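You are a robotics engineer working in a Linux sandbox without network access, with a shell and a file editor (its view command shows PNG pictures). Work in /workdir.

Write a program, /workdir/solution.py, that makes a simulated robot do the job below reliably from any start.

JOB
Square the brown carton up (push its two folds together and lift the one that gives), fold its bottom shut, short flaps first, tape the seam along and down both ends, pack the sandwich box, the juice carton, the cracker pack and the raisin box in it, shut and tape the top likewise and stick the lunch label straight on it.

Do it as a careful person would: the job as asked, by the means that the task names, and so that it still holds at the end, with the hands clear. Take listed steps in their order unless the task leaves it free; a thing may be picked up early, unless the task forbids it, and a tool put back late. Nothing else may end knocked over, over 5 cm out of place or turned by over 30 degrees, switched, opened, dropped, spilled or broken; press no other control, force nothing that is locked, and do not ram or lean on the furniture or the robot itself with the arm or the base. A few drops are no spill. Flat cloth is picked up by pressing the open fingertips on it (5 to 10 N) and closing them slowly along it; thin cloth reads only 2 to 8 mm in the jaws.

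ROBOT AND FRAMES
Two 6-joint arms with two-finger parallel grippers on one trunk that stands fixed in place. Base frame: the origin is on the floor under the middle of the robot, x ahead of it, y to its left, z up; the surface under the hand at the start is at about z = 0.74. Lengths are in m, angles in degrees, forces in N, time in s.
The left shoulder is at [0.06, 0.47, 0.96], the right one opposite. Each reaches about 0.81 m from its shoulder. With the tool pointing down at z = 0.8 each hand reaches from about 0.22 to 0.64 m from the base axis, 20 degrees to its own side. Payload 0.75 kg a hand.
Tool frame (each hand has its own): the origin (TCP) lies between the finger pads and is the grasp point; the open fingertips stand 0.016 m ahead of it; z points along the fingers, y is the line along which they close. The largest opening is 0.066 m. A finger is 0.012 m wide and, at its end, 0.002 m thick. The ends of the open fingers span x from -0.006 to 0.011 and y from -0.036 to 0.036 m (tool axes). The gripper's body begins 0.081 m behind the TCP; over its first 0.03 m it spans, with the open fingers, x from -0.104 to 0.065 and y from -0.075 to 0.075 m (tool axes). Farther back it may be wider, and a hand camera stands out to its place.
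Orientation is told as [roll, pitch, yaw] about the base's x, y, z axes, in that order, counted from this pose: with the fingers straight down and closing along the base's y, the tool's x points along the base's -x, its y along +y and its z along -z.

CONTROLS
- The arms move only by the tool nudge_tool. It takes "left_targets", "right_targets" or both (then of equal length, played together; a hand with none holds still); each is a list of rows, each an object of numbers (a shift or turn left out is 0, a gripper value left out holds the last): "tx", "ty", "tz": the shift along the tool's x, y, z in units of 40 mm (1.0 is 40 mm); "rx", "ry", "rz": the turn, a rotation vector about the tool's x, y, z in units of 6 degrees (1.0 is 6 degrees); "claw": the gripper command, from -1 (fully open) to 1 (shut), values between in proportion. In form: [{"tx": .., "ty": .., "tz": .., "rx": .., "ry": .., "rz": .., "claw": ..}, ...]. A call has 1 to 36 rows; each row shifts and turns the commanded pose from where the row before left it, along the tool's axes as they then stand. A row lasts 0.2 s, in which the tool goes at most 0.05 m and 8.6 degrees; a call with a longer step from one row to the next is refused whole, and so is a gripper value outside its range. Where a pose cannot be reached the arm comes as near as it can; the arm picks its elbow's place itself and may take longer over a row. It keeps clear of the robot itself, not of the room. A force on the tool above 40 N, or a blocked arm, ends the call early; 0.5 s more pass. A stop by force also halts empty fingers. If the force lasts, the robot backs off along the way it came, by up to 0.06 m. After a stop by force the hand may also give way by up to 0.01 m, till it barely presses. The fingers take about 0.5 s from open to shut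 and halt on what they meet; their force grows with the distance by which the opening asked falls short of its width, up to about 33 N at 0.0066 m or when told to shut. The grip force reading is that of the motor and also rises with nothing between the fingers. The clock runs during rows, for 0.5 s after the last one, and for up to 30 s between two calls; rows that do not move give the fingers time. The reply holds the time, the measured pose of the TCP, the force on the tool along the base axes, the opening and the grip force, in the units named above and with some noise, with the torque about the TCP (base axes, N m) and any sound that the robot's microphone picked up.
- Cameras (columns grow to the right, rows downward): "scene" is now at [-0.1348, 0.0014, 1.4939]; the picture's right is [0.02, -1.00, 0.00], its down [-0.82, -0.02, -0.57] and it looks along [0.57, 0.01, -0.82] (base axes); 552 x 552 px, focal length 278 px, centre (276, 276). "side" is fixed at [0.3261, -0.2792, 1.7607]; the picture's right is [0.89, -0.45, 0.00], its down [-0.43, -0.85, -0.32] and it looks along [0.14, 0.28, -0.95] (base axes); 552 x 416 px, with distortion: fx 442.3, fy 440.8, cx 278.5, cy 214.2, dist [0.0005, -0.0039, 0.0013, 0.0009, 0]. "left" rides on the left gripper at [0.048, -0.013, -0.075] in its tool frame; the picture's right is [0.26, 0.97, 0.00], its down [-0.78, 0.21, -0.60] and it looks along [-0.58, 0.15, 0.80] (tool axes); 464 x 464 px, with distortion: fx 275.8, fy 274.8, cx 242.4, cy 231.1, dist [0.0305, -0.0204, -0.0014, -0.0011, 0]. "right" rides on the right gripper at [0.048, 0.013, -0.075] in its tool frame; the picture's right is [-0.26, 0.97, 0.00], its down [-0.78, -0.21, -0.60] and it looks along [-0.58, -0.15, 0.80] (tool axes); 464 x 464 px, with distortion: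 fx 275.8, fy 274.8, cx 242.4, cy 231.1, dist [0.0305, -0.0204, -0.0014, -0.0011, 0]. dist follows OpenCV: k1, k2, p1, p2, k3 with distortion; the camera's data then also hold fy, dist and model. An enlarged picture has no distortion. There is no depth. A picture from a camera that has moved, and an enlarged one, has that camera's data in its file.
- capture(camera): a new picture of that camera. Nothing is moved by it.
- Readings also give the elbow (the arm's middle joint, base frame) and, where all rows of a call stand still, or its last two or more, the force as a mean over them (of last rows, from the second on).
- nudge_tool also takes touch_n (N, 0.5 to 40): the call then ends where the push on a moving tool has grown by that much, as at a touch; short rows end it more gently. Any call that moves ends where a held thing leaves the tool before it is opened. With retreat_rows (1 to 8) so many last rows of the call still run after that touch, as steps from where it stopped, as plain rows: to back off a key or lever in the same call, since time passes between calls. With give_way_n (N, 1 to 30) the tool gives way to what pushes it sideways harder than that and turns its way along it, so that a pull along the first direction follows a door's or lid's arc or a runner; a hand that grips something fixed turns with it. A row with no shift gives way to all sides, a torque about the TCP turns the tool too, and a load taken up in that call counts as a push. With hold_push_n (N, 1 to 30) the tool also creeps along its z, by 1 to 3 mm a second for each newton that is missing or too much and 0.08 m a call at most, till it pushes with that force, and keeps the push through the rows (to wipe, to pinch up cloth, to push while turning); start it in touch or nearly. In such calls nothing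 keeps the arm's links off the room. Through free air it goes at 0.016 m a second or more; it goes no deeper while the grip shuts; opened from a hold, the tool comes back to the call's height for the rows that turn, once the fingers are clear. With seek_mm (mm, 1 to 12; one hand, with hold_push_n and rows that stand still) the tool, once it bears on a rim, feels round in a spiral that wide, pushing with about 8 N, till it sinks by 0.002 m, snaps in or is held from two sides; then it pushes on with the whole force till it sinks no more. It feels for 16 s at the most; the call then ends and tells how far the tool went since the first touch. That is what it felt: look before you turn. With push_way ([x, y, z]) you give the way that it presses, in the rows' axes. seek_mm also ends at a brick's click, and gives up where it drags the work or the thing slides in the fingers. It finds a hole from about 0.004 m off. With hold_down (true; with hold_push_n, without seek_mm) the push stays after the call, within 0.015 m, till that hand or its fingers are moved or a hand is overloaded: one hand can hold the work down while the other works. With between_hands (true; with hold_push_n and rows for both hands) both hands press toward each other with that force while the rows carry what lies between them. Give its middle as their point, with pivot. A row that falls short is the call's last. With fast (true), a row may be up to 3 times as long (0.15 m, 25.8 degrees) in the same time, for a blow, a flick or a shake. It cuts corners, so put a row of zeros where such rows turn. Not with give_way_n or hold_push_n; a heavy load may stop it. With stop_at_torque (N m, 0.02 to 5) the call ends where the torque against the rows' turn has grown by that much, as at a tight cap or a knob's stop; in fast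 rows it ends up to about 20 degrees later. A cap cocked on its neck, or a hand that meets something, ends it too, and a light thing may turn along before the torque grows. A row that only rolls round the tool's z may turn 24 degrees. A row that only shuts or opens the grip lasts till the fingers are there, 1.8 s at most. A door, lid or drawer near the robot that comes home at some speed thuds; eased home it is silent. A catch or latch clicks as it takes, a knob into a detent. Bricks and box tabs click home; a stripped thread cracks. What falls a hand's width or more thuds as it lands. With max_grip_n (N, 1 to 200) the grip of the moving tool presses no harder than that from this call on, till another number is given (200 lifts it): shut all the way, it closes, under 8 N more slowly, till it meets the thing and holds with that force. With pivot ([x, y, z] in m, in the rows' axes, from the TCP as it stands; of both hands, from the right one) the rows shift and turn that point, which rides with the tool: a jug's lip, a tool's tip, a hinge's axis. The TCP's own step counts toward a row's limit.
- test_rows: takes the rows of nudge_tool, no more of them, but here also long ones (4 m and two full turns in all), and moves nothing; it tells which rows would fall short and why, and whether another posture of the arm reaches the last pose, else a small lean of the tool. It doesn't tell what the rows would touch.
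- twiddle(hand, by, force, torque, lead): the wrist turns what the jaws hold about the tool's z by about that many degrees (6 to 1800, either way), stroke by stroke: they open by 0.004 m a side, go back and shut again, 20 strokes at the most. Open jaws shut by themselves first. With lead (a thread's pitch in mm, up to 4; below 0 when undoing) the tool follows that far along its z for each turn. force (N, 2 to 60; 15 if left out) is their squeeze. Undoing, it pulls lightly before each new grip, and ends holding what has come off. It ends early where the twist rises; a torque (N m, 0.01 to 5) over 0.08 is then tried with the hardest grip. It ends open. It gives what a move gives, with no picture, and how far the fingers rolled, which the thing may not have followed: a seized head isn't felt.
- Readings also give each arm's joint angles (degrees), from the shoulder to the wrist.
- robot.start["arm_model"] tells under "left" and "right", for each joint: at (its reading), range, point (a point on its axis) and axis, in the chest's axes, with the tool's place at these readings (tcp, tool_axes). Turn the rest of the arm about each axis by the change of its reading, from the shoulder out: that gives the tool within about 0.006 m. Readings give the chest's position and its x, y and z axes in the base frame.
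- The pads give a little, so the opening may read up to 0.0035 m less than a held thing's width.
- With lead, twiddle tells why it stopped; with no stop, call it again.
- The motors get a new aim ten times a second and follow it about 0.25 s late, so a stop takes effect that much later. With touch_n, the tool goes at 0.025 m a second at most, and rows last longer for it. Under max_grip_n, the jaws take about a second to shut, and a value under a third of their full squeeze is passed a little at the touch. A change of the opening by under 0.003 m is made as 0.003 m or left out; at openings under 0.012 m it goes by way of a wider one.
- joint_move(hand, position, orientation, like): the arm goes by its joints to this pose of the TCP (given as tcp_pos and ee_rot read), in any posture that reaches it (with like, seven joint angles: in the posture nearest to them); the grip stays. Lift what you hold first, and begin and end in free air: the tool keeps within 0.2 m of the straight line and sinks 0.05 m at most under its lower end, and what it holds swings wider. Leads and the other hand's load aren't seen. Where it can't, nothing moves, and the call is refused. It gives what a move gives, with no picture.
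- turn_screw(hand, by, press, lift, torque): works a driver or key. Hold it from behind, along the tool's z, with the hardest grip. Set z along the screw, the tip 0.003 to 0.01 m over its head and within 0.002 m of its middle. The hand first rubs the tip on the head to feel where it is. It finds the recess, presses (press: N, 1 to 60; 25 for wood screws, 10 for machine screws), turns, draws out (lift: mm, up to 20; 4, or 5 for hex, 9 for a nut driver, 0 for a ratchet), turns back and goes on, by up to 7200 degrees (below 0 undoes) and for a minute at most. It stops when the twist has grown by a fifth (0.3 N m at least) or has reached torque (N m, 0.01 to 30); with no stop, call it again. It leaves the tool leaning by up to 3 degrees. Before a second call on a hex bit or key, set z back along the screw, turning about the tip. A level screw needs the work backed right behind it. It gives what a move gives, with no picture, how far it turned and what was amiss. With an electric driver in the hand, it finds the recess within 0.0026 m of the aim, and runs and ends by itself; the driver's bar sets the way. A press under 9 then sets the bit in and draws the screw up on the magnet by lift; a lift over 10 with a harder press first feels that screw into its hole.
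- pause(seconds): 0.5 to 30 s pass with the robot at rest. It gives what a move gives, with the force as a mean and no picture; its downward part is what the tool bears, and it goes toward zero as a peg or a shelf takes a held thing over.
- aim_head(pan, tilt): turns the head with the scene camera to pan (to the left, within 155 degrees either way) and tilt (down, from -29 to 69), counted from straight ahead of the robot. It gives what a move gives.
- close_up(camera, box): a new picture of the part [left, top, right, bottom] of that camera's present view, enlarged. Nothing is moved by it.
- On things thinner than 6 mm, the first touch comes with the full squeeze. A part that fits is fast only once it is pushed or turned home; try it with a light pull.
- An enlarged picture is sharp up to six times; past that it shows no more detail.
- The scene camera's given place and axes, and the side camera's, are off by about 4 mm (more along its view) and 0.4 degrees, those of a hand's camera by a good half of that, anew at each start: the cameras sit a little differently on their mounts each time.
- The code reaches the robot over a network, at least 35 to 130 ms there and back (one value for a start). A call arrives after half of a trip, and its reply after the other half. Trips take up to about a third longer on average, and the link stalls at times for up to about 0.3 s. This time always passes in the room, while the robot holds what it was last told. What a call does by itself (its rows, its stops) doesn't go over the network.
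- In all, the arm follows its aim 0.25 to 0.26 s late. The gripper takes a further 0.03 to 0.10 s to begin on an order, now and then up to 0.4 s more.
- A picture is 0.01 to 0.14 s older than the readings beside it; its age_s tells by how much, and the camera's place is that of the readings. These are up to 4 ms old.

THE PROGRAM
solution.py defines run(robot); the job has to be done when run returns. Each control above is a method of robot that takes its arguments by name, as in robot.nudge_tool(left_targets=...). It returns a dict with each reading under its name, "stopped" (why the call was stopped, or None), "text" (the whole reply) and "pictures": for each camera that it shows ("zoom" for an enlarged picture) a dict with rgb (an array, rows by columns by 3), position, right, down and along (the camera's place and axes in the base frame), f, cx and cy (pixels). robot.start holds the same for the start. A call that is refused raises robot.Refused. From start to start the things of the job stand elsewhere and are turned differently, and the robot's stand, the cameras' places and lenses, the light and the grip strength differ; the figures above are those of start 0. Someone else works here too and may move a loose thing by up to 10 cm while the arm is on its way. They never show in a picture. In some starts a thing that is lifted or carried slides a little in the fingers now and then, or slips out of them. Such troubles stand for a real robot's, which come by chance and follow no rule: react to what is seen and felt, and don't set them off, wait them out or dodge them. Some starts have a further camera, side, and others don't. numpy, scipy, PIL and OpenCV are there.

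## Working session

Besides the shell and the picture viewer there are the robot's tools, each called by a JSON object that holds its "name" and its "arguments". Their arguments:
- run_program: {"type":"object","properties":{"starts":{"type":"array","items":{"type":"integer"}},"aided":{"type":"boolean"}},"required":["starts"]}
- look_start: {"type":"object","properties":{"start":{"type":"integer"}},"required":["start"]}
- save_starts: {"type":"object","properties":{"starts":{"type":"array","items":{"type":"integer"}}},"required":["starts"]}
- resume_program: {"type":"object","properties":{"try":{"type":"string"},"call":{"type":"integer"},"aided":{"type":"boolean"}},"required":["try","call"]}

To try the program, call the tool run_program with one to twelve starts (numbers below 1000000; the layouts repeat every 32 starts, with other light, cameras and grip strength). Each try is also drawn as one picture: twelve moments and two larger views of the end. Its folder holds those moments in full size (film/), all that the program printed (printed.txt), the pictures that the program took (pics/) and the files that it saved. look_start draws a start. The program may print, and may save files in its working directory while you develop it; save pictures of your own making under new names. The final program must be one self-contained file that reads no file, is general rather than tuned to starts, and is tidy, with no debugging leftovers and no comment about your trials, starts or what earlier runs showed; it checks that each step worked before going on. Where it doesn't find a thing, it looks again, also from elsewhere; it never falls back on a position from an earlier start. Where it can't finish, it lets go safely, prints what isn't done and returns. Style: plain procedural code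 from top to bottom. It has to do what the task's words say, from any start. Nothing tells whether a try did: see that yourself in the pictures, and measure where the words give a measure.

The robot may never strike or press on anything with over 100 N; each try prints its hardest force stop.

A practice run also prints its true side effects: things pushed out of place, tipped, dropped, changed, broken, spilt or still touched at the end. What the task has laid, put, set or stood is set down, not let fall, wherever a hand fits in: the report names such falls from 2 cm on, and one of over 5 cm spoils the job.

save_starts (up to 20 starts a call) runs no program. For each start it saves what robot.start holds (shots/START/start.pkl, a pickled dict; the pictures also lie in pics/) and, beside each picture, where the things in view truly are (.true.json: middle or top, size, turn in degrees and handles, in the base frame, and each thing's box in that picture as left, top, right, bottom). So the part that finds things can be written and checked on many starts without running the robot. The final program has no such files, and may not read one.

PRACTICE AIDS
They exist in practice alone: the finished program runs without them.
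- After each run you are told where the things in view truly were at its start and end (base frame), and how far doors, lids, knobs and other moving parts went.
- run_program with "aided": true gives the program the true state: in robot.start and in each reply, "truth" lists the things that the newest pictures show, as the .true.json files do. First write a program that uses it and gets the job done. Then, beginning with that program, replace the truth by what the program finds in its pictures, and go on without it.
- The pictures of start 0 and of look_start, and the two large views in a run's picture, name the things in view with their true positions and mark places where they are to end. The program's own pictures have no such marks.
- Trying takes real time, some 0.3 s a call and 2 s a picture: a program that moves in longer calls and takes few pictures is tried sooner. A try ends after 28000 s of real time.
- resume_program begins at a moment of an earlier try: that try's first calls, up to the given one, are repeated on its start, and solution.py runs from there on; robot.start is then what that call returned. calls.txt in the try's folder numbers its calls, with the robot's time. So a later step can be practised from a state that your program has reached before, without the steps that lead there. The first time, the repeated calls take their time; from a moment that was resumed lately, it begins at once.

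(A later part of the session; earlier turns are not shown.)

```bash
cd /workdir && cat src/50_shut.py dev.py exp_head.py; cat mk.sh lg.sh zz.sh off.py
```

```text
# ------------------------------------------------------- folding and taping

SHORT_RIM, LONG_RIM = 0.048, 0.051  # the flaps' hinges above the middle of the walls
END = 0.109  # the outside of a short wall, from the middle
ROLLER, ROLLER_RADIUS = vec(0.141, -0.047, 0), 0.012
GUN_GRASP = (vec(-0.05, -0.017, -0.01), np.diag([1.0, -1, -1]))


def on_short_flap(carton, hand, angle, gap=0.0055):
    """The shut fingertips on the outside of this hand's short flap, folded so far."""
    s, lean = -SIDE[hand], np.interp(angle, (0, 90, 145), (35, 27, 18))
    point = vec(-0.105 * s, 0.006, SHORT_RIM) + ry(s * angle) @ vec(-gap * s, 0, 0.06)
    return compose(carton, tip_at(point, axes(vec(s * sind(lean), 0.08, -cosd(lean)), x=-Y)))


def on_long_flap(carton, hand, angle):
    """The side of the shut fingers on the edge of this hand's long flap, folded so far."""
    s, lean = -SIDE[hand], np.interp(angle, (30, 70, 88), (91, 76, 66))
    R = axes(vec(0, -s * sind(lean), -cosd(lean)), x=s * Z)
    edge = vec(-0.02 * s, 0.075 * s, LONG_RIM) + rx(s * angle) @ vec(0, 0.004 * s, 0.076)
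    return compose(carton, (edge - R @ vec(-0.0096 * s, 0, 0.002), R))


def on_both_short_flaps(carton, height):
    return compose(carton, tip_at(vec(0, -0.015, LONG_RIM + height), axes(0.36 * Y - Z, x=Y - 0.17 * X)))


def across_seam(carton, along, across, height=0.0):
    """The left hand's shut fingers lying on the long flaps."""
    R = axes(vec(0, -sind(71), -cosd(71)), x=Z)
    return compose(carton, (vec(along, across, LONG_RIM + 0.003 + height) - R @ vec(-0.006, 0, 0.016), R))


def rolling(carton, held, along, height, lean):
    """The tool pose that has the gun's roller here, its handle leaning so far toward the near end."""
    R = ry(-lean) @ np.column_stack([-Z, X, -Y])
    return compose(carton, compose((vec(along, 0, 0.058 + height) - R @ ROLLER, R), inverse(held)))


def crease_short_flaps(carton, most):
    ways = {h: [on_short_flap(carton, h, a) for a in range(0, most + 1, 10)] for h in HANDS}
    for h in HANDS:
        approach(h, [on_short_flap(carton, h, 0, 0.035)] + ways[h], grip=0)
    move(*ways.values(), speed=0.07)
    call("pause", seconds=13)
    move(*[[on_short_flap(carton, h, a, 0.012) for a in range(most - 10, 40, -15)] for h in HANDS], speed=0.08)
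    move(*[shifted(aim_of(h), 0.05 * Z + 0.03 * SIDE[h] * carton[1][:, 0]) for h in HANDS])


def fold_long_flaps(carton):
    w = carton[1][:, 1]
    left, right = ([on_long_flap(carton, h, a) for a in range(0, 89, 8)] for h in HANDS)
    approach("left", [shifted(left[0], 0.03 * Z + 0.03 * w)] + left, grip=0)
    approach("right", [on_both_short_flaps(carton, z) for z in (0.1, 0)], grip=0.066)
    go("right", on_both_short_flaps(carton, 0.03))
    go("right", on_both_short_flaps(carton, -0.016), speed=0.04)
    go("left", shifted(left[0], 0.008 * Z), speed=0.06)
    go("left", left[:2], speed=0.04, push=-6 * Z - 1.5 * w)
    go("left", left[2:7], speed=0.05, push=-8 * Z)
    watch("48")
    go("right", [shifted(on_both_short_flaps(carton, z), -out * w) for z, out in ((0.04, 0.015), (0.11, 0.04))])
    go("left", left[7:], speed=0.04)
    approach("right", [shifted(right[0], 0.03 * Z - 0.03 * w)] + right, grip=0)
    go("right", shifted(right[0], 0.008 * Z), speed=0.06)
    go("right", right[:2], speed=0.04, push=-6 * Z + 1.5 * w)
    go("right", right[2:6], speed=0.05, push=-8 * Z)
    watch("40")
    go("left", [on_long_flap(carton, "left", a) for a in (75, 60, 45)], speed=0.05, push=0 * Z)
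    step("left", 0.04 * Z + 0.03 * w)
    go("right", right[6:], speed=0.04)
    call("pause", seconds=6)
    go("right", [on_long_flap(carton, "right", a) for a in (75, 60, 45)], speed=0.05, push=0 * Z)
    step("right", 0.04 * Z - 0.05 * w)


def press_long_flaps(carton):
    go("left", across_seam(carton, 0, -0.04, 0.06))
    go("left", across_seam(carton, 0, -0.032), speed=0.05, push=-10 * Z)
    go("left", across_seam(carton, 0, -0.032), push=-20 * Z, least=3)


def gun_arc(gun):
    """The hand's way from the gun lying flat to the gun hanging free, its nose staying on the table at first."""
    grasps = [compose(gun, (GUN_GRASP[0], rx(-lean) @ GUN_GRASP[1])) for lean in (0, 4, 8, 12, 16)]
    grasp, nose = max(grasps, key=lambda pose: min(0.008, gap_to(placed(pose, GRIPPER), BODY))), gun[1][:, 0]
    return [shifted(grasp, 0.22 * sind(a) * Z + 0.2 * (1 - cosd(a)) * nose) for a in range(0, 51, 10)] + [shifted(grasp, 0.24 * Z + 0.06 * nose)]


def take_gun(gun):
    way = gun_arc(gun)
    approach("right", [shifted(way[0], 0.08 * Z)] + way, grip=0.066)
    go("right", way[0], speed=0.06)
    jaws("right", 0, 5, max_grip_n=15)
    S["load"]["right"] = (0.42, vec(0.06, 0, 0.04))
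    go("right", way[1:], speed=0.07)
    jaws("right", 0, max_grip_n=200)


def lay_gun(gun):
    way = gun_arc(gun)[::-1]
    approach("right", way)
    go("right", way[1:3], speed=0.07)
    S["load"]["right"] = (0.0, np.zeros(3))
    go("right", way[3:], speed=0.07)
    jaws("right", 0.05)
    step("right", 0.1 * Z)


def draw_tape(carton, held):
    u, w = carton[1][:, 0], carton[1][:, 1]
    out, r = END + ROLLER_RADIUS, ROLLER_RADIUS

    def at(along, height, lean):
        return rolling(carton, held, along, height, lean)

    S["point"]["right"] = placed(held, ROLLER)
    approach("right", [at(out + 0.02, 0.03, 3), at(out, -0.048, 0), at(0.05, r, 25), at(-END, r, 50), at(-out, -0.046, 63)])
    go("right", at(out + 0.02, -0.048, 0), speed=0.07)
    go("right", at(out, -0.048, 0), speed=0.03)
    go("right", at(out, -0.048, 0), push=-8 * u, least=3)
    watch("touch")
    go("right", [at(out, -0.02, 0), at(out, r + 0.003, 0)], speed=0.035)
    go("right", at(END - 0.008, r, 8), speed=0.02, push=-8 * Z - u, least=4)
    go("right", at(0.05, r, 25), speed=0.04)
    watch("top")
    go("left", across_seam(carton, 0, -0.032, 0.006), push=0 * Z, least=2)
    go("left", across_seam(carton, 0.02, 0.045, 0.03))
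    go("left", across_seam(carton, 0.02, 0.045), speed=0.05)
    go("left", across_seam(carton, 0.02, 0.045), push=-15 * Z, least=3)
    go("right", [at(0, r, 38), at(-END, r, 50)], speed=0.05)
    watch("edge")
    go("right", at(-out - 0.008, r - 0.002, 58), speed=0.03, push=-2 * Z)
    go("right", at(-out - 0.008, -0.008, 63), speed=0.03, push=0 * Z)
    go("right", at(-out, -0.008, 63), speed=0.02, push=10 * u, least=5)
    watch("wall")
    go("right", at(-out, -0.048, 63), speed=0.03)
    watch("down")
    go("right", at(-out - 0.01, -0.046, 60), speed=0.04, push=0 * Z)
    go("right", [at(-out - 0.07, 0, 35), at(-out - 0.07, 0.06, 20)], speed=0.06)
    S["point"]["right"] = 0.016 * Z
    go("left", across_seam(carton, 0.02, 0.045, 0.03), push=0 * Z)
    step("left", 0.05 * Z + 0.05 * w)


# ---- development helpers
import pickle, json, time, traceback, warnings
warnings.filterwarnings('ignore')
np.set_printoptions(precision=4, suppress=True, linewidth=200)
_log=[]; TR={}
def note(*a):
    if not _log: _log.append(open('log.txt','w',buffering=1))
    _log[0].write(f"[{S.get('n',0)}] "+' '.join(map(str,a))+'\n')
_call=call
def call(name,**k):
    S['n']=S.get('n',0)+1
    r=_call(name,**k); _truth(r)
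    if r.get('stopped'): note('STOP',r['stopped'][:130] if 'as much as was asked' not in r['stopped'] else 'touch')
    for line in r.get('text','').split('\n'):
        if 'out of reach' in line or 'sound' in line or 'heard' in line or 'microphone' in line: note(line[:150])
    if name in('nudge_tool','pause','joint_move'): S.setdefault('rec',[]).append((S['n'],dict(S['sent']),{k:v for k,v in r.items() if k not in('text','pictures','truth')}))
    return r
def _truth(r):
    t=r.get('truth')
    if t:
        for x in (t['things'] if isinstance(t,dict) else t): TR[x['name'].replace('brown carton ','')]=dict(x,n=S.get('n',0))
def st(*hs):
    for h in hs or HANDS:
        p,R=pose_of(h); a=aim_of(h)
        note(f" {h[0]} p{p.round(3)} d{((p-a[0])*1000).round(1)} a{norm(rotvec(R.T@a[1])):.1f} F{force_on(h)} w{width_of(h)} q{np.round(read_joints(h)).astype(int)}")
def tr(tag=''):
    c=TR.get('brown carton',{}); n=max(x['n'] for x in TR.values())
    s=' '.join(f"{''.join(w[0] for w in k.split())}={t['now']:.0f}" for k,t in sorted(TR.items()) if 'now' in t and t['n']>=n-1 and abs(t['now'])>0.9 and k not in('back wall',))
    note(f"{tag} c{c.get('centre')} y{c.get('yaw')} t{c.get('tilt')} {s}")
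def look(P,half=0.25,tag='',full=True):
    if full: call('capture',camera='scene')
    c=head_picture(np.array(P,float),half)
    if TR: tr(tag)
    return c
def save(name,**x):
    S.update(x); pickle.dump(({k:v for k,v in S.items() if k not in('robot','rec')},TR),open('/workdir/ck/'+name+'.pkl','wb')); note('CK',name)
def load(robot,name):
    s,t=pickle.load(open('/workdir/ck/'+name+'.pkl','rb')); S.update(s); TR.update(t); S['robot']=robot
    S.setdefault('things',{}); S.setdefault('held',{}); S.setdefault('lost',{h:False for h in HANDS})
    if 'push' not in S: S.update(push={h:np.zeros(3) for h in HANDS},point={h:0.016*Z for h in HANDS},order={h:S['aim'][h]-S['offset'][h] for h in HANDS})
def run(robot):
    try: main(robot)
    except Exception: note(traceback.format_exc()[-900:])
    pickle.dump(S.get('rec'),open('rec.pkl','wb'))
def peek_pose(hand,target,az,tilt,dist):
    way=heading(az,tilt); R=axes(way,x=-Z+0.01*way)@axes(vec(-0.5,-0.15*SIDE[hand],0.85),x=X).T
    return (target-dist*way-R@LENS,R)
al=44
HELD=(vec(0.046,-0.017,0.029),np.column_stack([vec(cosd(al),0,sind(al)),-Y,vec(sind(al),0,-cosd(al))]))
ROLLER=vec(0.141,-0.047,0)
def gun_tool(centre,d,n,p):
    h=d*cosd(p)+n*sind(p); y=n*cosd(p)-d*sind(p); R=np.column_stack([-h,y,np.cross(-h,y)])
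    return compose((centre-R@ROLLER,R),inverse(HELD))
def zoom(hand,P,r):
    c=raw_hand_picture(hand); cc=hand_camera(c,S['offset'][hand],S['mount'][hand]); half=int(np.clip(r*c['f']/norm(P-cc['position']),30,230))
    u,v=np.clip(project(cc,P),half,464-half).astype(int).tolist(); call('close_up',camera=hand,box=[u-half,v-half,u+half,v+half])
def audit(hand,poses,like=UPRIGHT,tag=''):
    qs=[]
    for p in poses:
        like=nearest_posture(hand,p,like); qs.append(like)
    qs=np.array(qs); note(tag,hand,'q0',qs[0].round(),'q1',qs[-1].round(),'minq5 %.0f'%np.abs(qs[:,4]).min(),'minq3 %.0f'%qs[:,2].min(),'jump %.0f'%(np.abs(np.diff(qs,axis=0)).max() if len(qs)>1 else 0))
def frame():
    c=TR['brown carton']; u=heading(c['yaw']); return vec(c['centre'][0],c['centre'][1],TABLE),u,np.cross(Z,u)

def clamp_pose(hand,c,u,half,rho,beta=9):
    s=-SIDE[hand]; r=turn(-u*rho)@Z; z=s*u*cosd(beta)-r*sind(beta)
    return tip_at(c-s*u*half,axes(z,x=-r))
def ready(way):
    for h in HANDS:
        q,sc=ease(h,way[h]); audit(h,way[h],q,round(sc)); travel(h,q)
def roll(c0,u0,c1,u1,half,r0,r1,grasp,top):
    def P(h,t,gap=0,z=None):
        c=c0+(c1-c0)*t; u=unit(u0+(u1-u0)*t); r=r0+(r1-r0)*t
        if z is not None: c[2]=z
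        return clamp_pose(h,c+turn(-u*(r-r0))@grasp,u,half+gap,r)
    way={h:[P(h,t,0,top) for t in np.linspace(0,1,10)] for h in HANDS}
    ready({h:[shifted(P(h,0,0.025),0.12*Z),P(h,0,0.02)]+way[h] for h in HANDS})
    move(*[P(h,0,0.015) for h in HANDS],grip={h:0.066 for h in HANDS})
    move(*[P(h,0) for h in HANDS],speed=0.04); move(*[P(h,0) for h in HANDS],push={'left':10*u0,'right':-10*u0},least=3); look(c0,0.26,'clamped',False)
    move(*[way[h] for h in HANDS],speed=0.08,push={'left':10*u1,'right':-10*u1}); st(); look(c0,0.26,'rolled',False)
    move(*[P(h,1) for h in HANDS],speed=0.05); look(c0,0.26,'down',False)
    move(*[P(h,1,0.02) for h in HANDS],push={h:0*Z for h in HANDS},speed=0.06)
    move(*[shifted(P(h,1,0.04),0.15*Z) for h in HANDS])



def ready1(h,way,**k):
    q,sc=ease(h,way); audit(h,way,q,round(sc)); travel(h,q,**k)
def box():
    a,b=TR['brown carton'],TR['back wall']; u=heading(a['yaw']); w=np.cross(Z,u); c=(vec(*a['centre'])+b['centre'])/2; c[2]=TABLE+0.177; return c,u,w
def edge_pose(c,w,a,up,back=0.014):
    t=np.interp(a,(30,70,88),(91,76,66)); R=axes(-w*sind(t)-Z*cosd(t),x=up*Z)
    p=c+0.075*w+0.076*(Z*cosd(a)-w*sind(a))+0.004*(w*cosd(a)+Z*sind(a))
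    return p-R@vec(-up*(0.006+0.257*back),0,0.016-back),R
def ruler(c,u,a,b,z=0.0):
    w=np.cross(Z,u); R=axes(-w*sind(73)-Z*cosd(73),x=Z)
    return c+a*u+b*w+(0.003+z)*Z-R@vec(-0.006,0,0.016),R
def held_now():
    g=TR['red tape gun']; p,R=pose_of('right'); t=g['tilt']; Rg=rz(g['yaw'])@ry(t)
    return compose(inverse((p,R)),(vec(*g['centre']),Rg))
def fr(p,u,n): return (np.array(p,float),np.column_stack([u,np.cross(n,u),n]))
def carton_way(a,b,lift,reach=(-0.0545,0.1275),count=9):
    corners=slab(vec(-0.109,-0.079,reach[0]),0.218*X,0.158*Y,(reach[1]-reach[0])*Z); out=[]
    for t in np.linspace(0,1,count):
        p,R=blend(a,b,t); out.append((vec(p[0],p[1],TABLE-(corners@R[2]).min()+lift*sind(180*t)**0.5 if 0<t<1 else TABLE-(corners@R[2]).min()),R))
    return out
def upright():
    a,b=TR['brown carton'],TR['back wall']; u=heading(wrap(a['yaw']-80,180)+80); c=(vec(*a['centre'])+b['centre'])/2; c[2]=TABLE; return fr(c,u,Z)
PACKS={'sandwich box':(0.05,0,20,8,17,0.02,0.008),'juice carton':(-0.05,0,22,8,17,0.018,0.008),'cracker pack':(0,-0.009,13,15,0,0.016,0.008),'raisin box':(0,-0.018,5,12,0,0.015,0.036)}
def pack(name,C):
    u0,w0,lp,tilt,sg,end,base=PACKS[name]; t=TR[name]; l,b,h=t['size']
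    grasp=tip_at(vec(0,end-l/2,h/2-0.014),axes(-Z*cosd(lp)-Y*sind(lp),x=Y))
    opts=[]
    for k in (90,-90):
        g=compose((vec(*t['centre']),rz(t['yaw']+k)),grasp); q,sc=ease('left',[shifted(g,0.06*Z),g]); opts.append((sc+(min(q[2],70) if q is not None else 0),k,g))
    sc,k,g=max(opts,key=lambda o:o[0])
    ready1('left',[shifted(g,0.06*Z),g],grip=min(b+0.02,0.066)); st('left'); overlay('left',t); go('left',g,speed=0.07); st('left'); wd=jaws('left',0,4); step('left',0.03*Z,speed=0.05); step('left',0.2*Z); look(g[0]+0.1*Z,0.2,name,False); t=TR[name]; note(wd,width_of('left'),t['centre'],t['tilt'],force_on('left'))
    def held(u,s,z,ti=tilt):
        Rp=ry(-np.sign(u0)*s)@rx(-ti); low=((CORNERS-0.5)*(b,l,h)@Rp[2]).min()
        return compose(C,compose((vec(u,w0,base-low+z),Rp),grasp))
    way=[held(u0/2,sg/2,0.198-base),held(u0/2,sg/2,0.1),held(u0*0.9,sg,0.04),held(u0,sg,0.012),held(u0,sg,0.0)]
    ready1('left',way); go('left',way[1:3],speed=0.08); look(C[0]+0.1*Z,0.2,'in',False); go('left',way[3:],speed=0.04); st('left'); look(C[0]+0.1*Z,0.2,'down',False); t=TR[name]; note(compose(inverse(C),(vec(*t['centre']),DOWN))[0],t['tilt'])
    jaws('left',b+0.008,3); go('left',[shifted(way[3],0.01*Z),way[2],way[1],shifted(way[1],0.06*Z)],speed=0.08)
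    park('left'); look(C[0]+0.1*Z,0.2,'out'); t=TR[name]; note(compose(inverse(C),(vec(*t['centre']),DOWN))[0],t['tilt'],t['yaw'])
def put(F,reach=(-0.0545,0.1275)): S['things']['carton']=(compose(F,(sum(reach)/2*Z,np.eye(3))),vec(0.109,0.079,(reach[1]-reach[0])/2))
def overlay(hand,t):
    c=hand_picture(hand); im=c['rgb'].copy()
    for p in project(c,placed((vec(*t['centre']),rz(t['yaw'])),(CORNERS-0.5)*t['size'])): cv2.circle(im,tuple(int(v) for v in p),2,(0,255,0),-1)
    cv2.imwrite('ov_%03d.png'%S['n'],im[...,::-1])
def carton_now(tag='',psi=-60):
    look(vec(0.36,-0.03,0.84),0.22,tag); a=TR['brown carton']; i=TR['inside']; u=heading(wrap(i['yaw']-psi,180)+psi)
    return fr((i['top'][0],i['top'][1],a['centre'][2]),u,Z)
def watch(tag):
    look(vec(0.36,-0.05,0.84),0.2,tag,False); note('  F',force_on('left'),force_on('right'),width_of('right'))
def carton_now(tag='',psi=-60):
    look(vec(0.36,-0.03,0.84),0.22,tag); a=TR['brown carton']; u=heading(wrap(a['yaw']-psi,180)+psi); w=np.cross(Z,u)
    return fr(min([vec(*a['centre'])+s*0.077*w for s in(1,-1)],key=lambda p:norm(p[:2]-(0.36,-0.03))),u,Z)
#!/bin/bash
cd /workdir; cat src/[0-8]*.py dev.py ${1:-exp.py} > solution.py; python3 dry.py 2>&1 | tail -${2:-8} | cut -c1-200
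d=$(ls -d /workdir/runs/* | tail -1); cut -c1-${1:-220} $d/log.txt
#!/bin/bash
# zz.sh cols size sel : montage of the newest run's non-start pictures; sel = sed range on the list
d=$(ls -d runs/* | tail -1); rm -f v/a.png
fs=$(ls $d/pics/*.png | grep -v -e 000_ | grep -E "${4:-zoom|left|right}" | sed -n "${3:-1,\$}p")
python3 mont.py v/a.png ${1:-3} ${2:-450} $fs
import pickle,sys,glob,time,warnings
warnings.filterwarnings('ignore')
for f in sorted(glob.glob('/workdir/src/[0-8]*.py')): exec(open(f).read())
np.set_printoptions(precision=4,suppress=True,linewidth=200)
def note(*a): print(*a)
def data(s):
    return pickle.load(open(sorted(glob.glob(f'/workdir/runs/05[46]_start{s}/data.pkl')+glob.glob(f'/workdir/runs/057_start{s}/data.pkl'))[-1],'rb'))
def calibrated(D,tag):
    p=dict(D[tag][0]); head,offset,mount=D['cal']
    return hand_camera(p,offset[p['hand']],mount[p['hand']]) if 'hand' in p else remounted(p,head)
def sheet(ims,cols,size=400,out='/workdir/v/a.png'):
    ims=[cv2.resize(np.ascontiguousarray(i if i.ndim==3 else np.dstack([i]*3)).astype(np.uint8),(size,size),interpolation=cv2.INTER_AREA) for i in ims]; ims+=[ims[0]*0]*(-len(ims)%cols)
    cv2.imwrite(out,np.vstack([np.hstack(ims[i:i+cols]) for i in range(0,len(ims),cols)])[...,::-1])
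def drawn(cam,solids,col=(0,255,0),im=None):
    im=cam['rgb'].copy() if im is None else im
    for p in outline(cam,np.array(solids),3)[1]: cv2.circle(im,(int(p[0]),int(p[1])),1,col,-1)
    return im
```

```bash
cd /workdir; cat exp.py; cat dry.py; cat lay.py | head -50
```

```text
def frame():
    c=TR['brown carton']; u=heading(c['yaw']); return vec(c['centre'][0],c['centre'][1],TABLE),u,np.cross(Z,u)

def clamp_pose(hand,c,u,half,rho,beta=9):
    s=-SIDE[hand]; r=turn(-u*rho)@Z; z=s*u*cosd(beta)-r*sind(beta)
    return tip_at(c-s*u*half,axes(z,x=-r))
def ready(way):
    for h in HANDS:
        q,sc=ease(h,way[h]); audit(h,way[h],q,round(sc)); travel(h,q)
def roll(c0,u0,c1,u1,half,r0,r1,grasp,top):
    def P(h,t,gap=0,z=None):
        c=c0+(c1-c0)*t; u=unit(u0+(u1-u0)*t); r=r0+(r1-r0)*t
        if z is not None: c[2]=z
        return clamp_pose(h,c+turn(-u*(r-r0))@grasp,u,half+gap,r)
    way={h:[P(h,t,0,top) for t in np.linspace(0,1,10)] for h in HANDS}
    ready({h:[shifted(P(h,0,0.025),0.12*Z),P(h,0,0.02)]+way[h] for h in HANDS})
    move(*[P(h,0,0.015) for h in HANDS],grip={h:0.066 for h in HANDS})
    move(*[P(h,0) for h in HANDS],speed=0.04); move(*[P(h,0) for h in HANDS],push={'left':10*u0,'right':-10*u0},least=3); look(c0,0.26,'clamped',False)
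    move(*[way[h] for h in HANDS],speed=0.08,push={'left':10*u1,'right':-10*u1}); st(); look(c0,0.26,'rolled',False)
    move(*[P(h,1) for h in HANDS],speed=0.05); look(c0,0.26,'down',False)
    move(*[P(h,1,0.02) for h in HANDS],push={h:0*Z for h in HANDS},speed=0.06)
    move(*[shifted(P(h,1,0.04),0.15*Z) for h in HANDS])



def ready1(h,way,**k):
    q,sc=ease(h,way); audit(h,way,q,round(sc)); travel(h,q,**k)
def box():
    a,b=TR['brown carton'],TR['back wall']; u=heading(a['yaw']); w=np.cross(Z,u); c=(vec(*a['centre'])+b['centre'])/2; c[2]=TABLE+0.177; return c,u,w
def edge_pose(c,w,a,up,back=0.014):
    t=np.interp(a,(30,70,88),(91,76,66)); R=axes(-w*sind(t)-Z*cosd(t),x=up*Z)
    p=c+0.075*w+0.076*(Z*cosd(a)-w*sind(a))+0.004*(w*cosd(a)+Z*sind(a))
    return p-R@vec(-up*(0.006+0.257*back),0,0.016-back),R
def ruler(c,u,a,b,z=0.0):
    w=np.cross(Z,u); R=axes(-w*sind(73)-Z*cosd(73),x=Z)
    return c+a*u+b*w+(0.003+z)*Z-R@vec(-0.006,0,0.016),R
def held_now():
    g=TR['red tape gun']; p,R=pose_of('right'); t=g['tilt']; Rg=rz(g['yaw'])@ry(t)
    return compose(inverse((p,R)),(vec(*g['centre']),Rg))
def fr(p,u,n): return (np.array(p,float),np.column_stack([u,np.cross(n,u),n]))
def carton_way(a,b,lift,reach=(-0.0545,0.1275),count=9):
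    corners=slab(vec(-0.109,-0.079,reach[0]),0.218*X,0.158*Y,(reach[1]-reach[0])*Z); out=[]
    for t in np.linspace(0,1,count):
        p,R=blend(a,b,t); out.append((vec(p[0],p[1],TABLE-(corners@R[2]).min()+lift*sind(180*t)**0.5 if 0<t<1 else TABLE-(corners@R[2]).min()),R))
    return out
def upright():
    a,b=TR['brown carton'],TR['back wall']; u=heading(wrap(a['yaw']-80,180)+80); c=(vec(*a['centre'])+b['centre'])/2; c[2]=TABLE; return fr(c,u,Z)
PACKS={'sandwich box':(0.05,0,20,8,17,0.02,0.008),'juice carton':(-0.05,0,22,8,17,0.018,0.008),'cracker pack':(0,-0.009,13,15,0,0.016,0.008),'raisin box':(0,-0.018,5,12,0,0.015,0.036)}
def pack(name,C):
    u0,w0,lp,tilt,sg,end,base=PACKS[name]; t=TR[name]; l,b,h=t['size']
    grasp=tip_at(vec(0,end-l/2,h/2-0.014),axes(-Z*cosd(lp)-Y*sind(lp),x=Y))
    opts=[]
    for k in (90,-90):
        g=compose((vec(*t['centre']),rz(t['yaw']+k)),grasp); q,sc=ease('left',[shifted(g,0.06*Z),g]); opts.append((sc+(min(q[2],70) if q is not None else 0),k,g))
    sc,k,g=max(opts,key=lambda o:o[0])
    ready1('left',[shifted(g,0.06*Z),g],grip=min(b+0.02,0.066)); st('left'); overlay('left',t); go('left',g,speed=0.07); st('left'); wd=jaws('left',0,4); step('left',0.03*Z,speed=0.05); step('left',0.2*Z); look(g[0]+0.1*Z,0.2,name,False); t=TR[name]; note(wd,width_of('left'),t['centre'],t['tilt'],force_on('left'))
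    def held(u,s,z,ti=tilt):
        Rp=ry(-np.sign(u0)*s)@rx(-ti); low=((CORNERS-0.5)*(b,l,h)@Rp[2]).min()
        return compose(C,compose((vec(u,w0,base-low+z),Rp),grasp))
    way=[held(u0/2,sg/2,0.198-base),held(u0/2,sg/2,0.1),held(u0*0.9,sg,0.04),held(u0,sg,0.012),held(u0,sg,0.0)]
    ready1('left',way); go('left',way[1:3],speed=0.08); look(C[0]+0.1*Z,0.2,'in',False); go('left',way[3:],speed=0.04); st('left'); look(C[0]+0.1*Z,0.2,'down',False); t=TR[name]; note(compose(inverse(C),(vec(*t['centre']),DOWN))[0],t['tilt'])
    jaws('left',b+0.008,3); go('left',[shifted(way[3],0.01*Z),way[2],way[1],shifted(way[1],0.06*Z)],speed=0.08)
    park('left'); look(C[0]+0.1*Z,0.2,'out'); t=TR[name]; note(compose(inverse(C),(vec(*t['centre']),DOWN))[0],t['tilt'],t['yaw'])
def put(F,reach=(-0.0545,0.1275)): S['things']['carton']=(compose(F,(sum(reach)/2*Z,np.eye(3))),vec(0.109,0.079,(reach[1]-reach[0])/2))
def overlay(hand,t):
    c=hand_picture(hand); im=c['rgb'].copy()
    for p in project(c,placed((vec(*t['centre']),rz(t['yaw'])),(CORNERS-0.5)*t['size'])): cv2.circle(im,tuple(int(v) for v in p),2,(0,255,0),-1)
    cv2.imwrite('ov_%03d.png'%S['n'],im[...,::-1])
def carton_now(tag='',psi=-60):
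    look(vec(0.36,-0.03,0.84),0.22,tag); a=TR['brown carton']; i=TR['inside']; u=heading(wrap(i['yaw']-psi,180)+psi)
    return fr((i['top'][0],i['top'][1],a['centre'][2]),u,Z)
def watch(tag):
    look(vec(0.36,-0.05,0.84),0.2,tag,False); note('  F',force_on('left'),force_on('right'),width_of('right'))
def carton_now(tag='',psi=-60):
    look(vec(0.36,-0.03,0.84),0.22,tag); a=TR['brown carton']; u=heading(wrap(a['yaw']-psi,180)+psi); w=np.cross(Z,u)
    return fr(min([vec(*a['centre'])+s*0.077*w for s in(1,-1)],key=lambda p:norm(p[:2]-(0.36,-0.03))),u,Z)
def main(robot):
    D={}
    def keep(tag,pic): D[tag]=(dict(pic),{k:dict(v) for k,v in TR.items()})
    try:
        begin(robot); _truth(robot.start)
        global solve_calibration
        solve=solve_calibration
        def solve_calibration(shots):
            D['shots']={h:(f,{k:v for k,v in r.items() if k!='shades'},[dict(p) for p in ps]) for h,(f,r,ps) in shots.items()}; solve(shots)
        calibrate(); note('clock',S['reading']['clock']); D['cal']=(S['head'],S['offset'],S['mount'])
        keep('all',call('capture',camera='scene')['pictures']['scene'])
        keep('left',raw_head_picture(vec(0.45,0.35,TABLE),0.36)); keep('right',raw_head_picture(vec(0.45,-0.35,TABLE),0.33))
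        
        keep('tray',raw_head_picture(vec(*TR['lunch tray']['centre']),0.2))
        keep('gun',raw_head_picture(vec(*TR['red tape gun']['centre']),0.19))
        keep('label',raw_head_picture(vec(*TR['lunch label']['centre']),0.12))
        for name in PACKS:
            u0,w0,lp,tilt,sg,end,base=PACKS[name]; t=TR[name]; l,b,h=t['size']
            grasp=tip_at(vec(0,end-l/2,h/2-0.014),axes(-Z*cosd(lp)-Y*sind(lp),x=Y)); opts=[]
            for k in (90,-90):
                g=compose((vec(*t['centre']),rz(t['yaw']+k)),grasp); q,sc=ease('left',[shifted(g,0.06*Z),g]); opts.append((sc+(min(q[2],70) if q is not None else 0),k,g))
            sc,k,g=max(opts,key=lambda o:o[0])
            try:
                approach('left',[shifted(g,0.07*Z),g],grip=0.066)
                go('left',shifted(g,0.03*Z),speed=0.07); keep(name+' 3',raw_hand_picture('left'));  go('left',shifted(g,0.09*Z))
            except Trouble as e: note(name,e)
        park('left')
        t=TR['lunch label']; Lb=(vec(*t['centre']),rz(t['yaw']+90)); ga=33; f=TR['label feeder']
        S['things']['feeder']=((vec(*f['centre']),rz(f['yaw'])),vec(*f['size'])/2)
        g=compose(Lb,tip_at(vec(-0.057+0.011,0,0),axes(X*cosd(ga)-Z*sind(ga),x=Y))); a=Lb[1][:,0]
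        try:
            approach('right',[shifted(g,0.05*Z-0.03*a),g],grip=0.036); keep('label 5',raw_hand_picture('right'))
        except Trouble as e: note('label',e)
        g=TR['red tape gun']; G=(vec(*g['centre']),rz(g['yaw'])); way=gun_arc(G)
        approach('right',[shifted(way[0],0.08*Z)]+way,grip=0.066); keep('gun 8',raw_hand_picture('right'))
        go('right',shifted(way[0],0.03*Z)); keep('gun 3',raw_hand_picture('right')); g=TR['red tape gun']; note(g['centre'],G[0]); G=(vec(*g['centre']),rz(g['yaw']))
        take_gun(G); look(G[0]+0.2*Z,0.25,full=False); note('alpha',rotvec(HELD[1].T@held_now()[1]).round(),held_now()[0])
        S['held']['right']=placed(HELD,(CORNERS-0.5)*(0.307,0.125,0.058))
        for tag,c,az in (('held a',vec(0.19,-0.22,0.92),-25),('held b',vec(0.3,-0.17,0.95),-28)):
            R=rz(az)@np.column_stack([-Z,X,-Y]); approach('right',[compose((c-R@ROLLER,R),inverse(HELD))])
            p=raw_head_picture(c+0.08*Z,0.15); keep(tag,dict(p,tool=pose_of('right'))); note(tag,{k:TR['red tape gun'][k] for k in('centre','yaw','tilt')},compose(inverse(pose_of('right')),(vec(*TR['red tape gun']['centre']),DOWN))[0],width_of('right'))
        lay_gun(G); del S['held']['right']; park('right'); keep('gun after',raw_head_picture(G[0],0.19)); note(TR['red tape gun']['centre'],G[0],TR['red tape gun']['yaw'],S['reading']['clock'])
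    finally: pickle.dump(D,open('data.pkl','wb'))
import os,sys
exec(open('/workdir/solution.py').read())
os.chdir('/tmp')
save=lambda name,**x: S.update(x)
class Fake:
    class Refused(Exception): pass
    def __getattr__(s,name):
        def f(**k):
            r=dict(S['reading']); r.update(stopped=None,text='',truth=None)
            for h in HANDS:
                q=S['aim'][h]-S['offset'][h]; p,R=forward(h,q)
                r[h+'_joint angles']=np.insert(q,2,0); r[h+'_tcp_pos']=p; r[h+'_ee_rot']=Rotation.from_matrix(R@DOWN).as_euler('xyz',degrees=True)
            v=dict(S['view']); r['pictures']={c:v for c in('scene','zoom','left','right')}
            return r
        return f
_load=load
def load(robot,name):
    _load(robot,name); TR.setdefault('red tape gun',dict(centre=[0.33,-0.36,0.769],yaw=-88,n=0))
run(Fake())
t=open('/tmp/log.txt').read()
print(t[t.find('Traceback'):] if 'Traceback' in t or 'File "' in t else 'dry ok')
if len(sys.argv)>1: print(t)
import json,glob,numpy as np,cv2
def things(s):
    out={}
    for f in glob.glob(f'shots/{s}/pics/*.true.json'):
        t=json.load(open(f))
        for x in (t['things'] if isinstance(t,dict) else t): out[x['name']]=x
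    return out
if __name__=='__main__':
    W,H=400,200; im=np.full((H*4,W*4,3),255,np.uint8); sc=330
    for s in range(16):
        T=things(s); ox,oy=(s%4)*W,(s//4)*H
        def px(p): return (int(ox+W/2-p[1]*sc),int(oy+H-(p[0]-0.15)*sc))
        def rect(c,a,b,yaw,col):
            u=np.array([np.cos(np.radians(yaw)),np.sin(np.radians(yaw))]); w=np.array([-u[1],u[0]])
            cv2.polylines(im,[np.array([px(np.array(c[:2])+i*a/2*u+j*b/2*w) for i,j in((1,1),(1,-1),(-1,-1),(-1,1))])],True,col,1)
        for n,x in T.items():
            if 'size' in x and 'centre' in x and 'yaw' in x:
                if n=='brown carton':
                    u=np.array([np.cos(np.radians(x['yaw'])),np.sin(np.radians(x['yaw']))]); rect(np.array(x['centre'][:2])+0.075*u,0.36,0.255,x['yaw'],(0,100,200))
                else: rect(x['centre'],x['size'][0],x['size'][1],x['yaw'],(0,0,255) if 'gun' in n else (0,150,0) if 'label' in n else (120,120,120))
        for xx in(0.3,0.4,0.5,0.6): cv2.line(im,px((xx,0.01)),px((xx,-0.01)),(0,0,0))
        for yy in(-0.2,-0.1,0,0.1,0.2): cv2.line(im,px((0.16,yy)),px((0.18,yy)),(0,0,0))
        cv2.putText(im,str(s),(ox+5,oy+20),0,0.6,(0,0,0)); cv2.rectangle(im,(ox,oy),(ox+W,oy+H),(200,200,200))
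    cv2.imwrite('v/lay.png',im)
    print(sorted(set(n for s in range(16) for n in things(s) if 'brown' not in n)))
```

```bash
cd /workdir && for r in 025 027 028 034; do echo "=== $r"; d=$(ls -d runs/${r}_*|head -1); sed -n '/^def peek_pose/,$p' $d/solution.py | awk '/^def main/{f=1} f' | head -70; done
```

```text
=== 025
def main(robot):
    load(robot,'b')
    move(shifted(aim_of('left'),0.1*Z),shifted(aim_of('right'),0.1*Z))
    look(vec(0.41,0,0.78),0.28); O,u,w=frame(); O=O+0.003*Y; B=O+0.105*u+0.004*Z; A=O-0.105*u+0.002*Z
    def ori(t,fw=0.15): return axes(unit(-Z*cosd(t)+u*sind(t)+fw*X),x=-w)
    TIP=vec(0.002,-0.033,0.016); S['point']['right']=TIP
    def sl(a): return np.interp(a,(32,80),(0,0.1))*u
    def L(a,off=0): return tip_at(A+sl(a)+off+np.interp(a,(14,32,60),(0,0.005,0.01))*Z,ori(np.interp(a,(15,50,88),(20,22,43))))
    def K(a): return B+sl(a)+0.15*(cosd(a)*u+sind(a)*Z)
    def R(p,t=-24): return (p-ori(t)@TIP,ori(t))
    swing('left',L(0,-0.015*u+0.08*Z),UPRIGHT); swing('right',R(K(2)+0.015*u+0.08*Z),UPRIGHT)
    move(L(0,-0.015*u),R(K(2)+0.015*u),grip={'left':0,'right':0.066},speed=0.08)
    move(L(0),R(K(2)),speed=0.03)
    mid=O+0.07*Z+0.08*u
    def both(Ls,Rs,f,tag,down=0,**k): move(Ls,Rs,push={'left':f*u,'right':-f*u-down*Z},**k); st(); look(mid,0.26,tag,False)
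    both([L(0)],[R(K(2))],22,'sq',least=8,rest=3)
    both([L(0)]*2,[R(K(a)) for a in (6,14)],22,14,speed=0.03,rest=2)
    an=(20,26,32); both([L(a) for a in an],[R(K(a)) for a in an],6,32,down=3,speed=0.06)
    save('c32')
    for an in((42,52,62),(72,80,88)): both([L(a) for a in an],[R(K(a)) for a in an],2,an[-1],down=4,speed=0.06)
    go('right',[R(K(88),t) for t in (-17,-10,-3)],push=-1.5*u-6*Z)
    S['point']['right']=0.016*Z; go('right',R(K(88),-3),push=-1.5*u-10*Z,least=2); st('right')
    go('left',L(88,-0.03*u+0.01*Z),push=0*Z); step('left',0.12*Z-0.03*u); look(mid,0.26,'alone',False); save('c')
    go('right',[R(K(a),-3) for a in (95,103,110)],push=-1*u-6*Z,speed=0.05); st('right'); look(mid,0.26,110,False)
    for top in (120,135,145):
        P=K(110); P[2]=K(top)[2]
        go('right',R(P,-3),push=-3*Z,speed=0.05); st('right'); look(mid,0.26,top,False)
        P=K(100); P[2]=K(90)[2]+0.02
        go('right',R(P,-3),push=0*Z,speed=0.05); look(mid,0.26,'free',False)
        call('pause',seconds=5); look(mid,0.26,'later',False); save('c%d'%top)
        if TR['left wall']['now']>87 or TR['left wall']['now']<60: break
=== 027
def main(robot):
    load(robot,'c32'); O,u,w=vec(0.408,0.088,TABLE),-Y,X; B=O+0.105*u+0.004*Z; A=O-0.105*u+0.002*Z
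    def ori(t,fw=0.15): return axes(unit(-Z*cosd(t)+u*sind(t)+fw*X),x=-w)
    TIP=vec(0.002,-0.033,0.016)
    def sl(a): return np.interp(a,(32,80),(0,0.13))*u
    def L(a,off=0): return tip_at(A+sl(a)+off+np.interp(a,(14,32,60),(0,0.005,0.01))*Z,ori(np.interp(a,(15,50,88),(20,22,43))))
    def K(a): return B+sl(a)+0.15*(cosd(a)*u+sind(a)*Z)
    def R(p,t=-24): return (p-ori(t)@TIP,ori(t))
    mid=O+0.07*Z+0.1*u
    an=(42,52,62,72,80,88); move([L(a) for a in an],[R(K(a)) for a in an],push={'left':2*u,'right':-2*u-4*Z},speed=0.06); look(mid,0.26,88,False)
    go('right',R(K(88),-18),push=-1.5*u-9*Z,least=3)
    go('left',L(88,-0.02*u+0.01*Z),push=0*Z); step('left',0.15*Z-0.05*u); park('left'); look(mid,0.26,'alone',False); save('c')
    go('right',[R(K(a),-18) for a in np.linspace(88,148,8)[1:]],push=-1*u-4*Z,speed=0.07); st('right'); look(mid,0.26,148,False)
    go('right',[R(K(a),-18) for a in np.linspace(148,88,8)[1:]],push=-4*Z,speed=0.07); st('right'); look(mid,0.26,'back',False)
    step('right',0.02*Z,push=0*Z); look(mid,0.26,'free',False); S['point']['right']=0.016*Z
    step('right',0.06*Z+0.08*u); call('pause',seconds=5); look(mid,0.26,'free',False); save('d')
=== 028
def main(robot):
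    load(robot,'c'); O,u,w=vec(0.408,0.088,TABLE),-Y,X; B=O+0.235*u+0.004*Z; mid=O+0.07*Z+0.1*u
    def ori(t,fw=0.15): return axes(unit(-Z*cosd(t)+u*sind(t)+fw*X),x=-w)
    TIP=vec(0.002,-0.033,0.016)
    def K(a): return B+0.15*(cosd(a)*u+sind(a)*Z)
    def R(p,t=-24): return (p-ori(t)@TIP,ori(t))
    go('right',[R(K(a),-18) for a in np.linspace(88,134,7)[1:]],push=-1*u-5*Z,speed=0.07); call('pause',seconds=20); st('right'); look(mid,0.26,135,False)
    go('right',[R(K(a),-18) for a in np.linspace(134,88,7)[1:]],push=-4*Z,speed=0.07); look(mid,0.26,'back',False)
    step('right',0.02*Z,push=0*Z); look(mid,0.26,'free',False); S['point']['right']=0.016*Z
    step('right',0.06*Z+0.08*u); call('pause',seconds=5); look(mid,0.26,'free',False); save('d')
    O,u,w=frame(); th=TR['left wall']['now']; c0=O+0.078*Z+0.075*cosd(th)*u; c1=vec(0.41,-0.01,TABLE+0.128)
    roll(c0,u,c1,-Y,-40,50,TABLE+0.16)
    u=-Y; w=X; c=c1; rim=TABLE+0.174
    def F(h,phi,off=0.0055):
        s=-SIDE[h]; d=s*u*sind(phi)+Z*cosd(phi); n=-s*u*cosd(phi)+Z*sind(phi); t=np.interp(phi,(0,90,135),(35,27,22))
        return tip_at(vec(c[0]+0.012,c[1],rim)-s*u*0.105+0.06*d+off*n,ori(s*t,0.12))
    for h in HANDS: step(h,0.1*Z,grip=0); swing(h,F(h,0,0.04),UPRIGHT); audit(h,[F(h,a) for a in range(0,141,10)])
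    look(c,0.26,'stand'); save('e')
    for top in (90,140):
        an=np.arange(0,top+1,10); move(*[[F(h,a) for a in an] for h in HANDS],speed=0.07); st(); look(c,0.26,top,False)
        an=np.arange(top,-1,-10); move(*[[F(h,a,0.012) for a in an] for h in HANDS],speed=0.07); call('pause',seconds=3); look(c,0.26,'free',False)
    save('f')
=== 034
def main(robot):
    load(robot,'d'); O,u,w=frame(); c0=O+0.079*Z; c1=vec(0.37,-0.01,TABLE+0.1275)
    roll(c0,u,c1,-Y,0.109,-45,45,vec(-0.012,0,0.025),TABLE+0.165)
    u=-Y; w=X; c=c1; rim=TABLE+0.174
    def ori(t,fw=0.15): return axes(unit(-Z*cosd(t)+u*sind(t)+fw*X),x=-w)
    def F(h,phi,off=0.0055):
        s=-SIDE[h]; d=s*u*sind(phi)+Z*cosd(phi); n=-s*u*cosd(phi)+Z*sind(phi); t=np.interp(phi,(0,90,135),(35,27,22))
        return tip_at(vec(c[0]+0.012,c[1],rim)-s*u*0.105+0.06*d+off*n,ori(s*t,0.12))
    for h in HANDS: travel(h,F(h,0,0.04),UPRIGHT,arch=0.03,grip=0)
    st(); look(c1,0.26,'stands'); save('e')
    for top,hold in ((90,0),(130,0),(130,15)):
        an=np.arange(0,top+1,10); move(*[[F(h,a) for a in an] for h in HANDS],speed=0.07); st(); look(c,0.26,top,False)
        if hold: call('pause',seconds=hold)
        an=np.arange(top,-1,-10); move(*[[F(h,a,0.012) for a in an] for h in HANDS],speed=0.07); call('pause',seconds=3); look(c,0.26,'free',False)
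    save('f')
```

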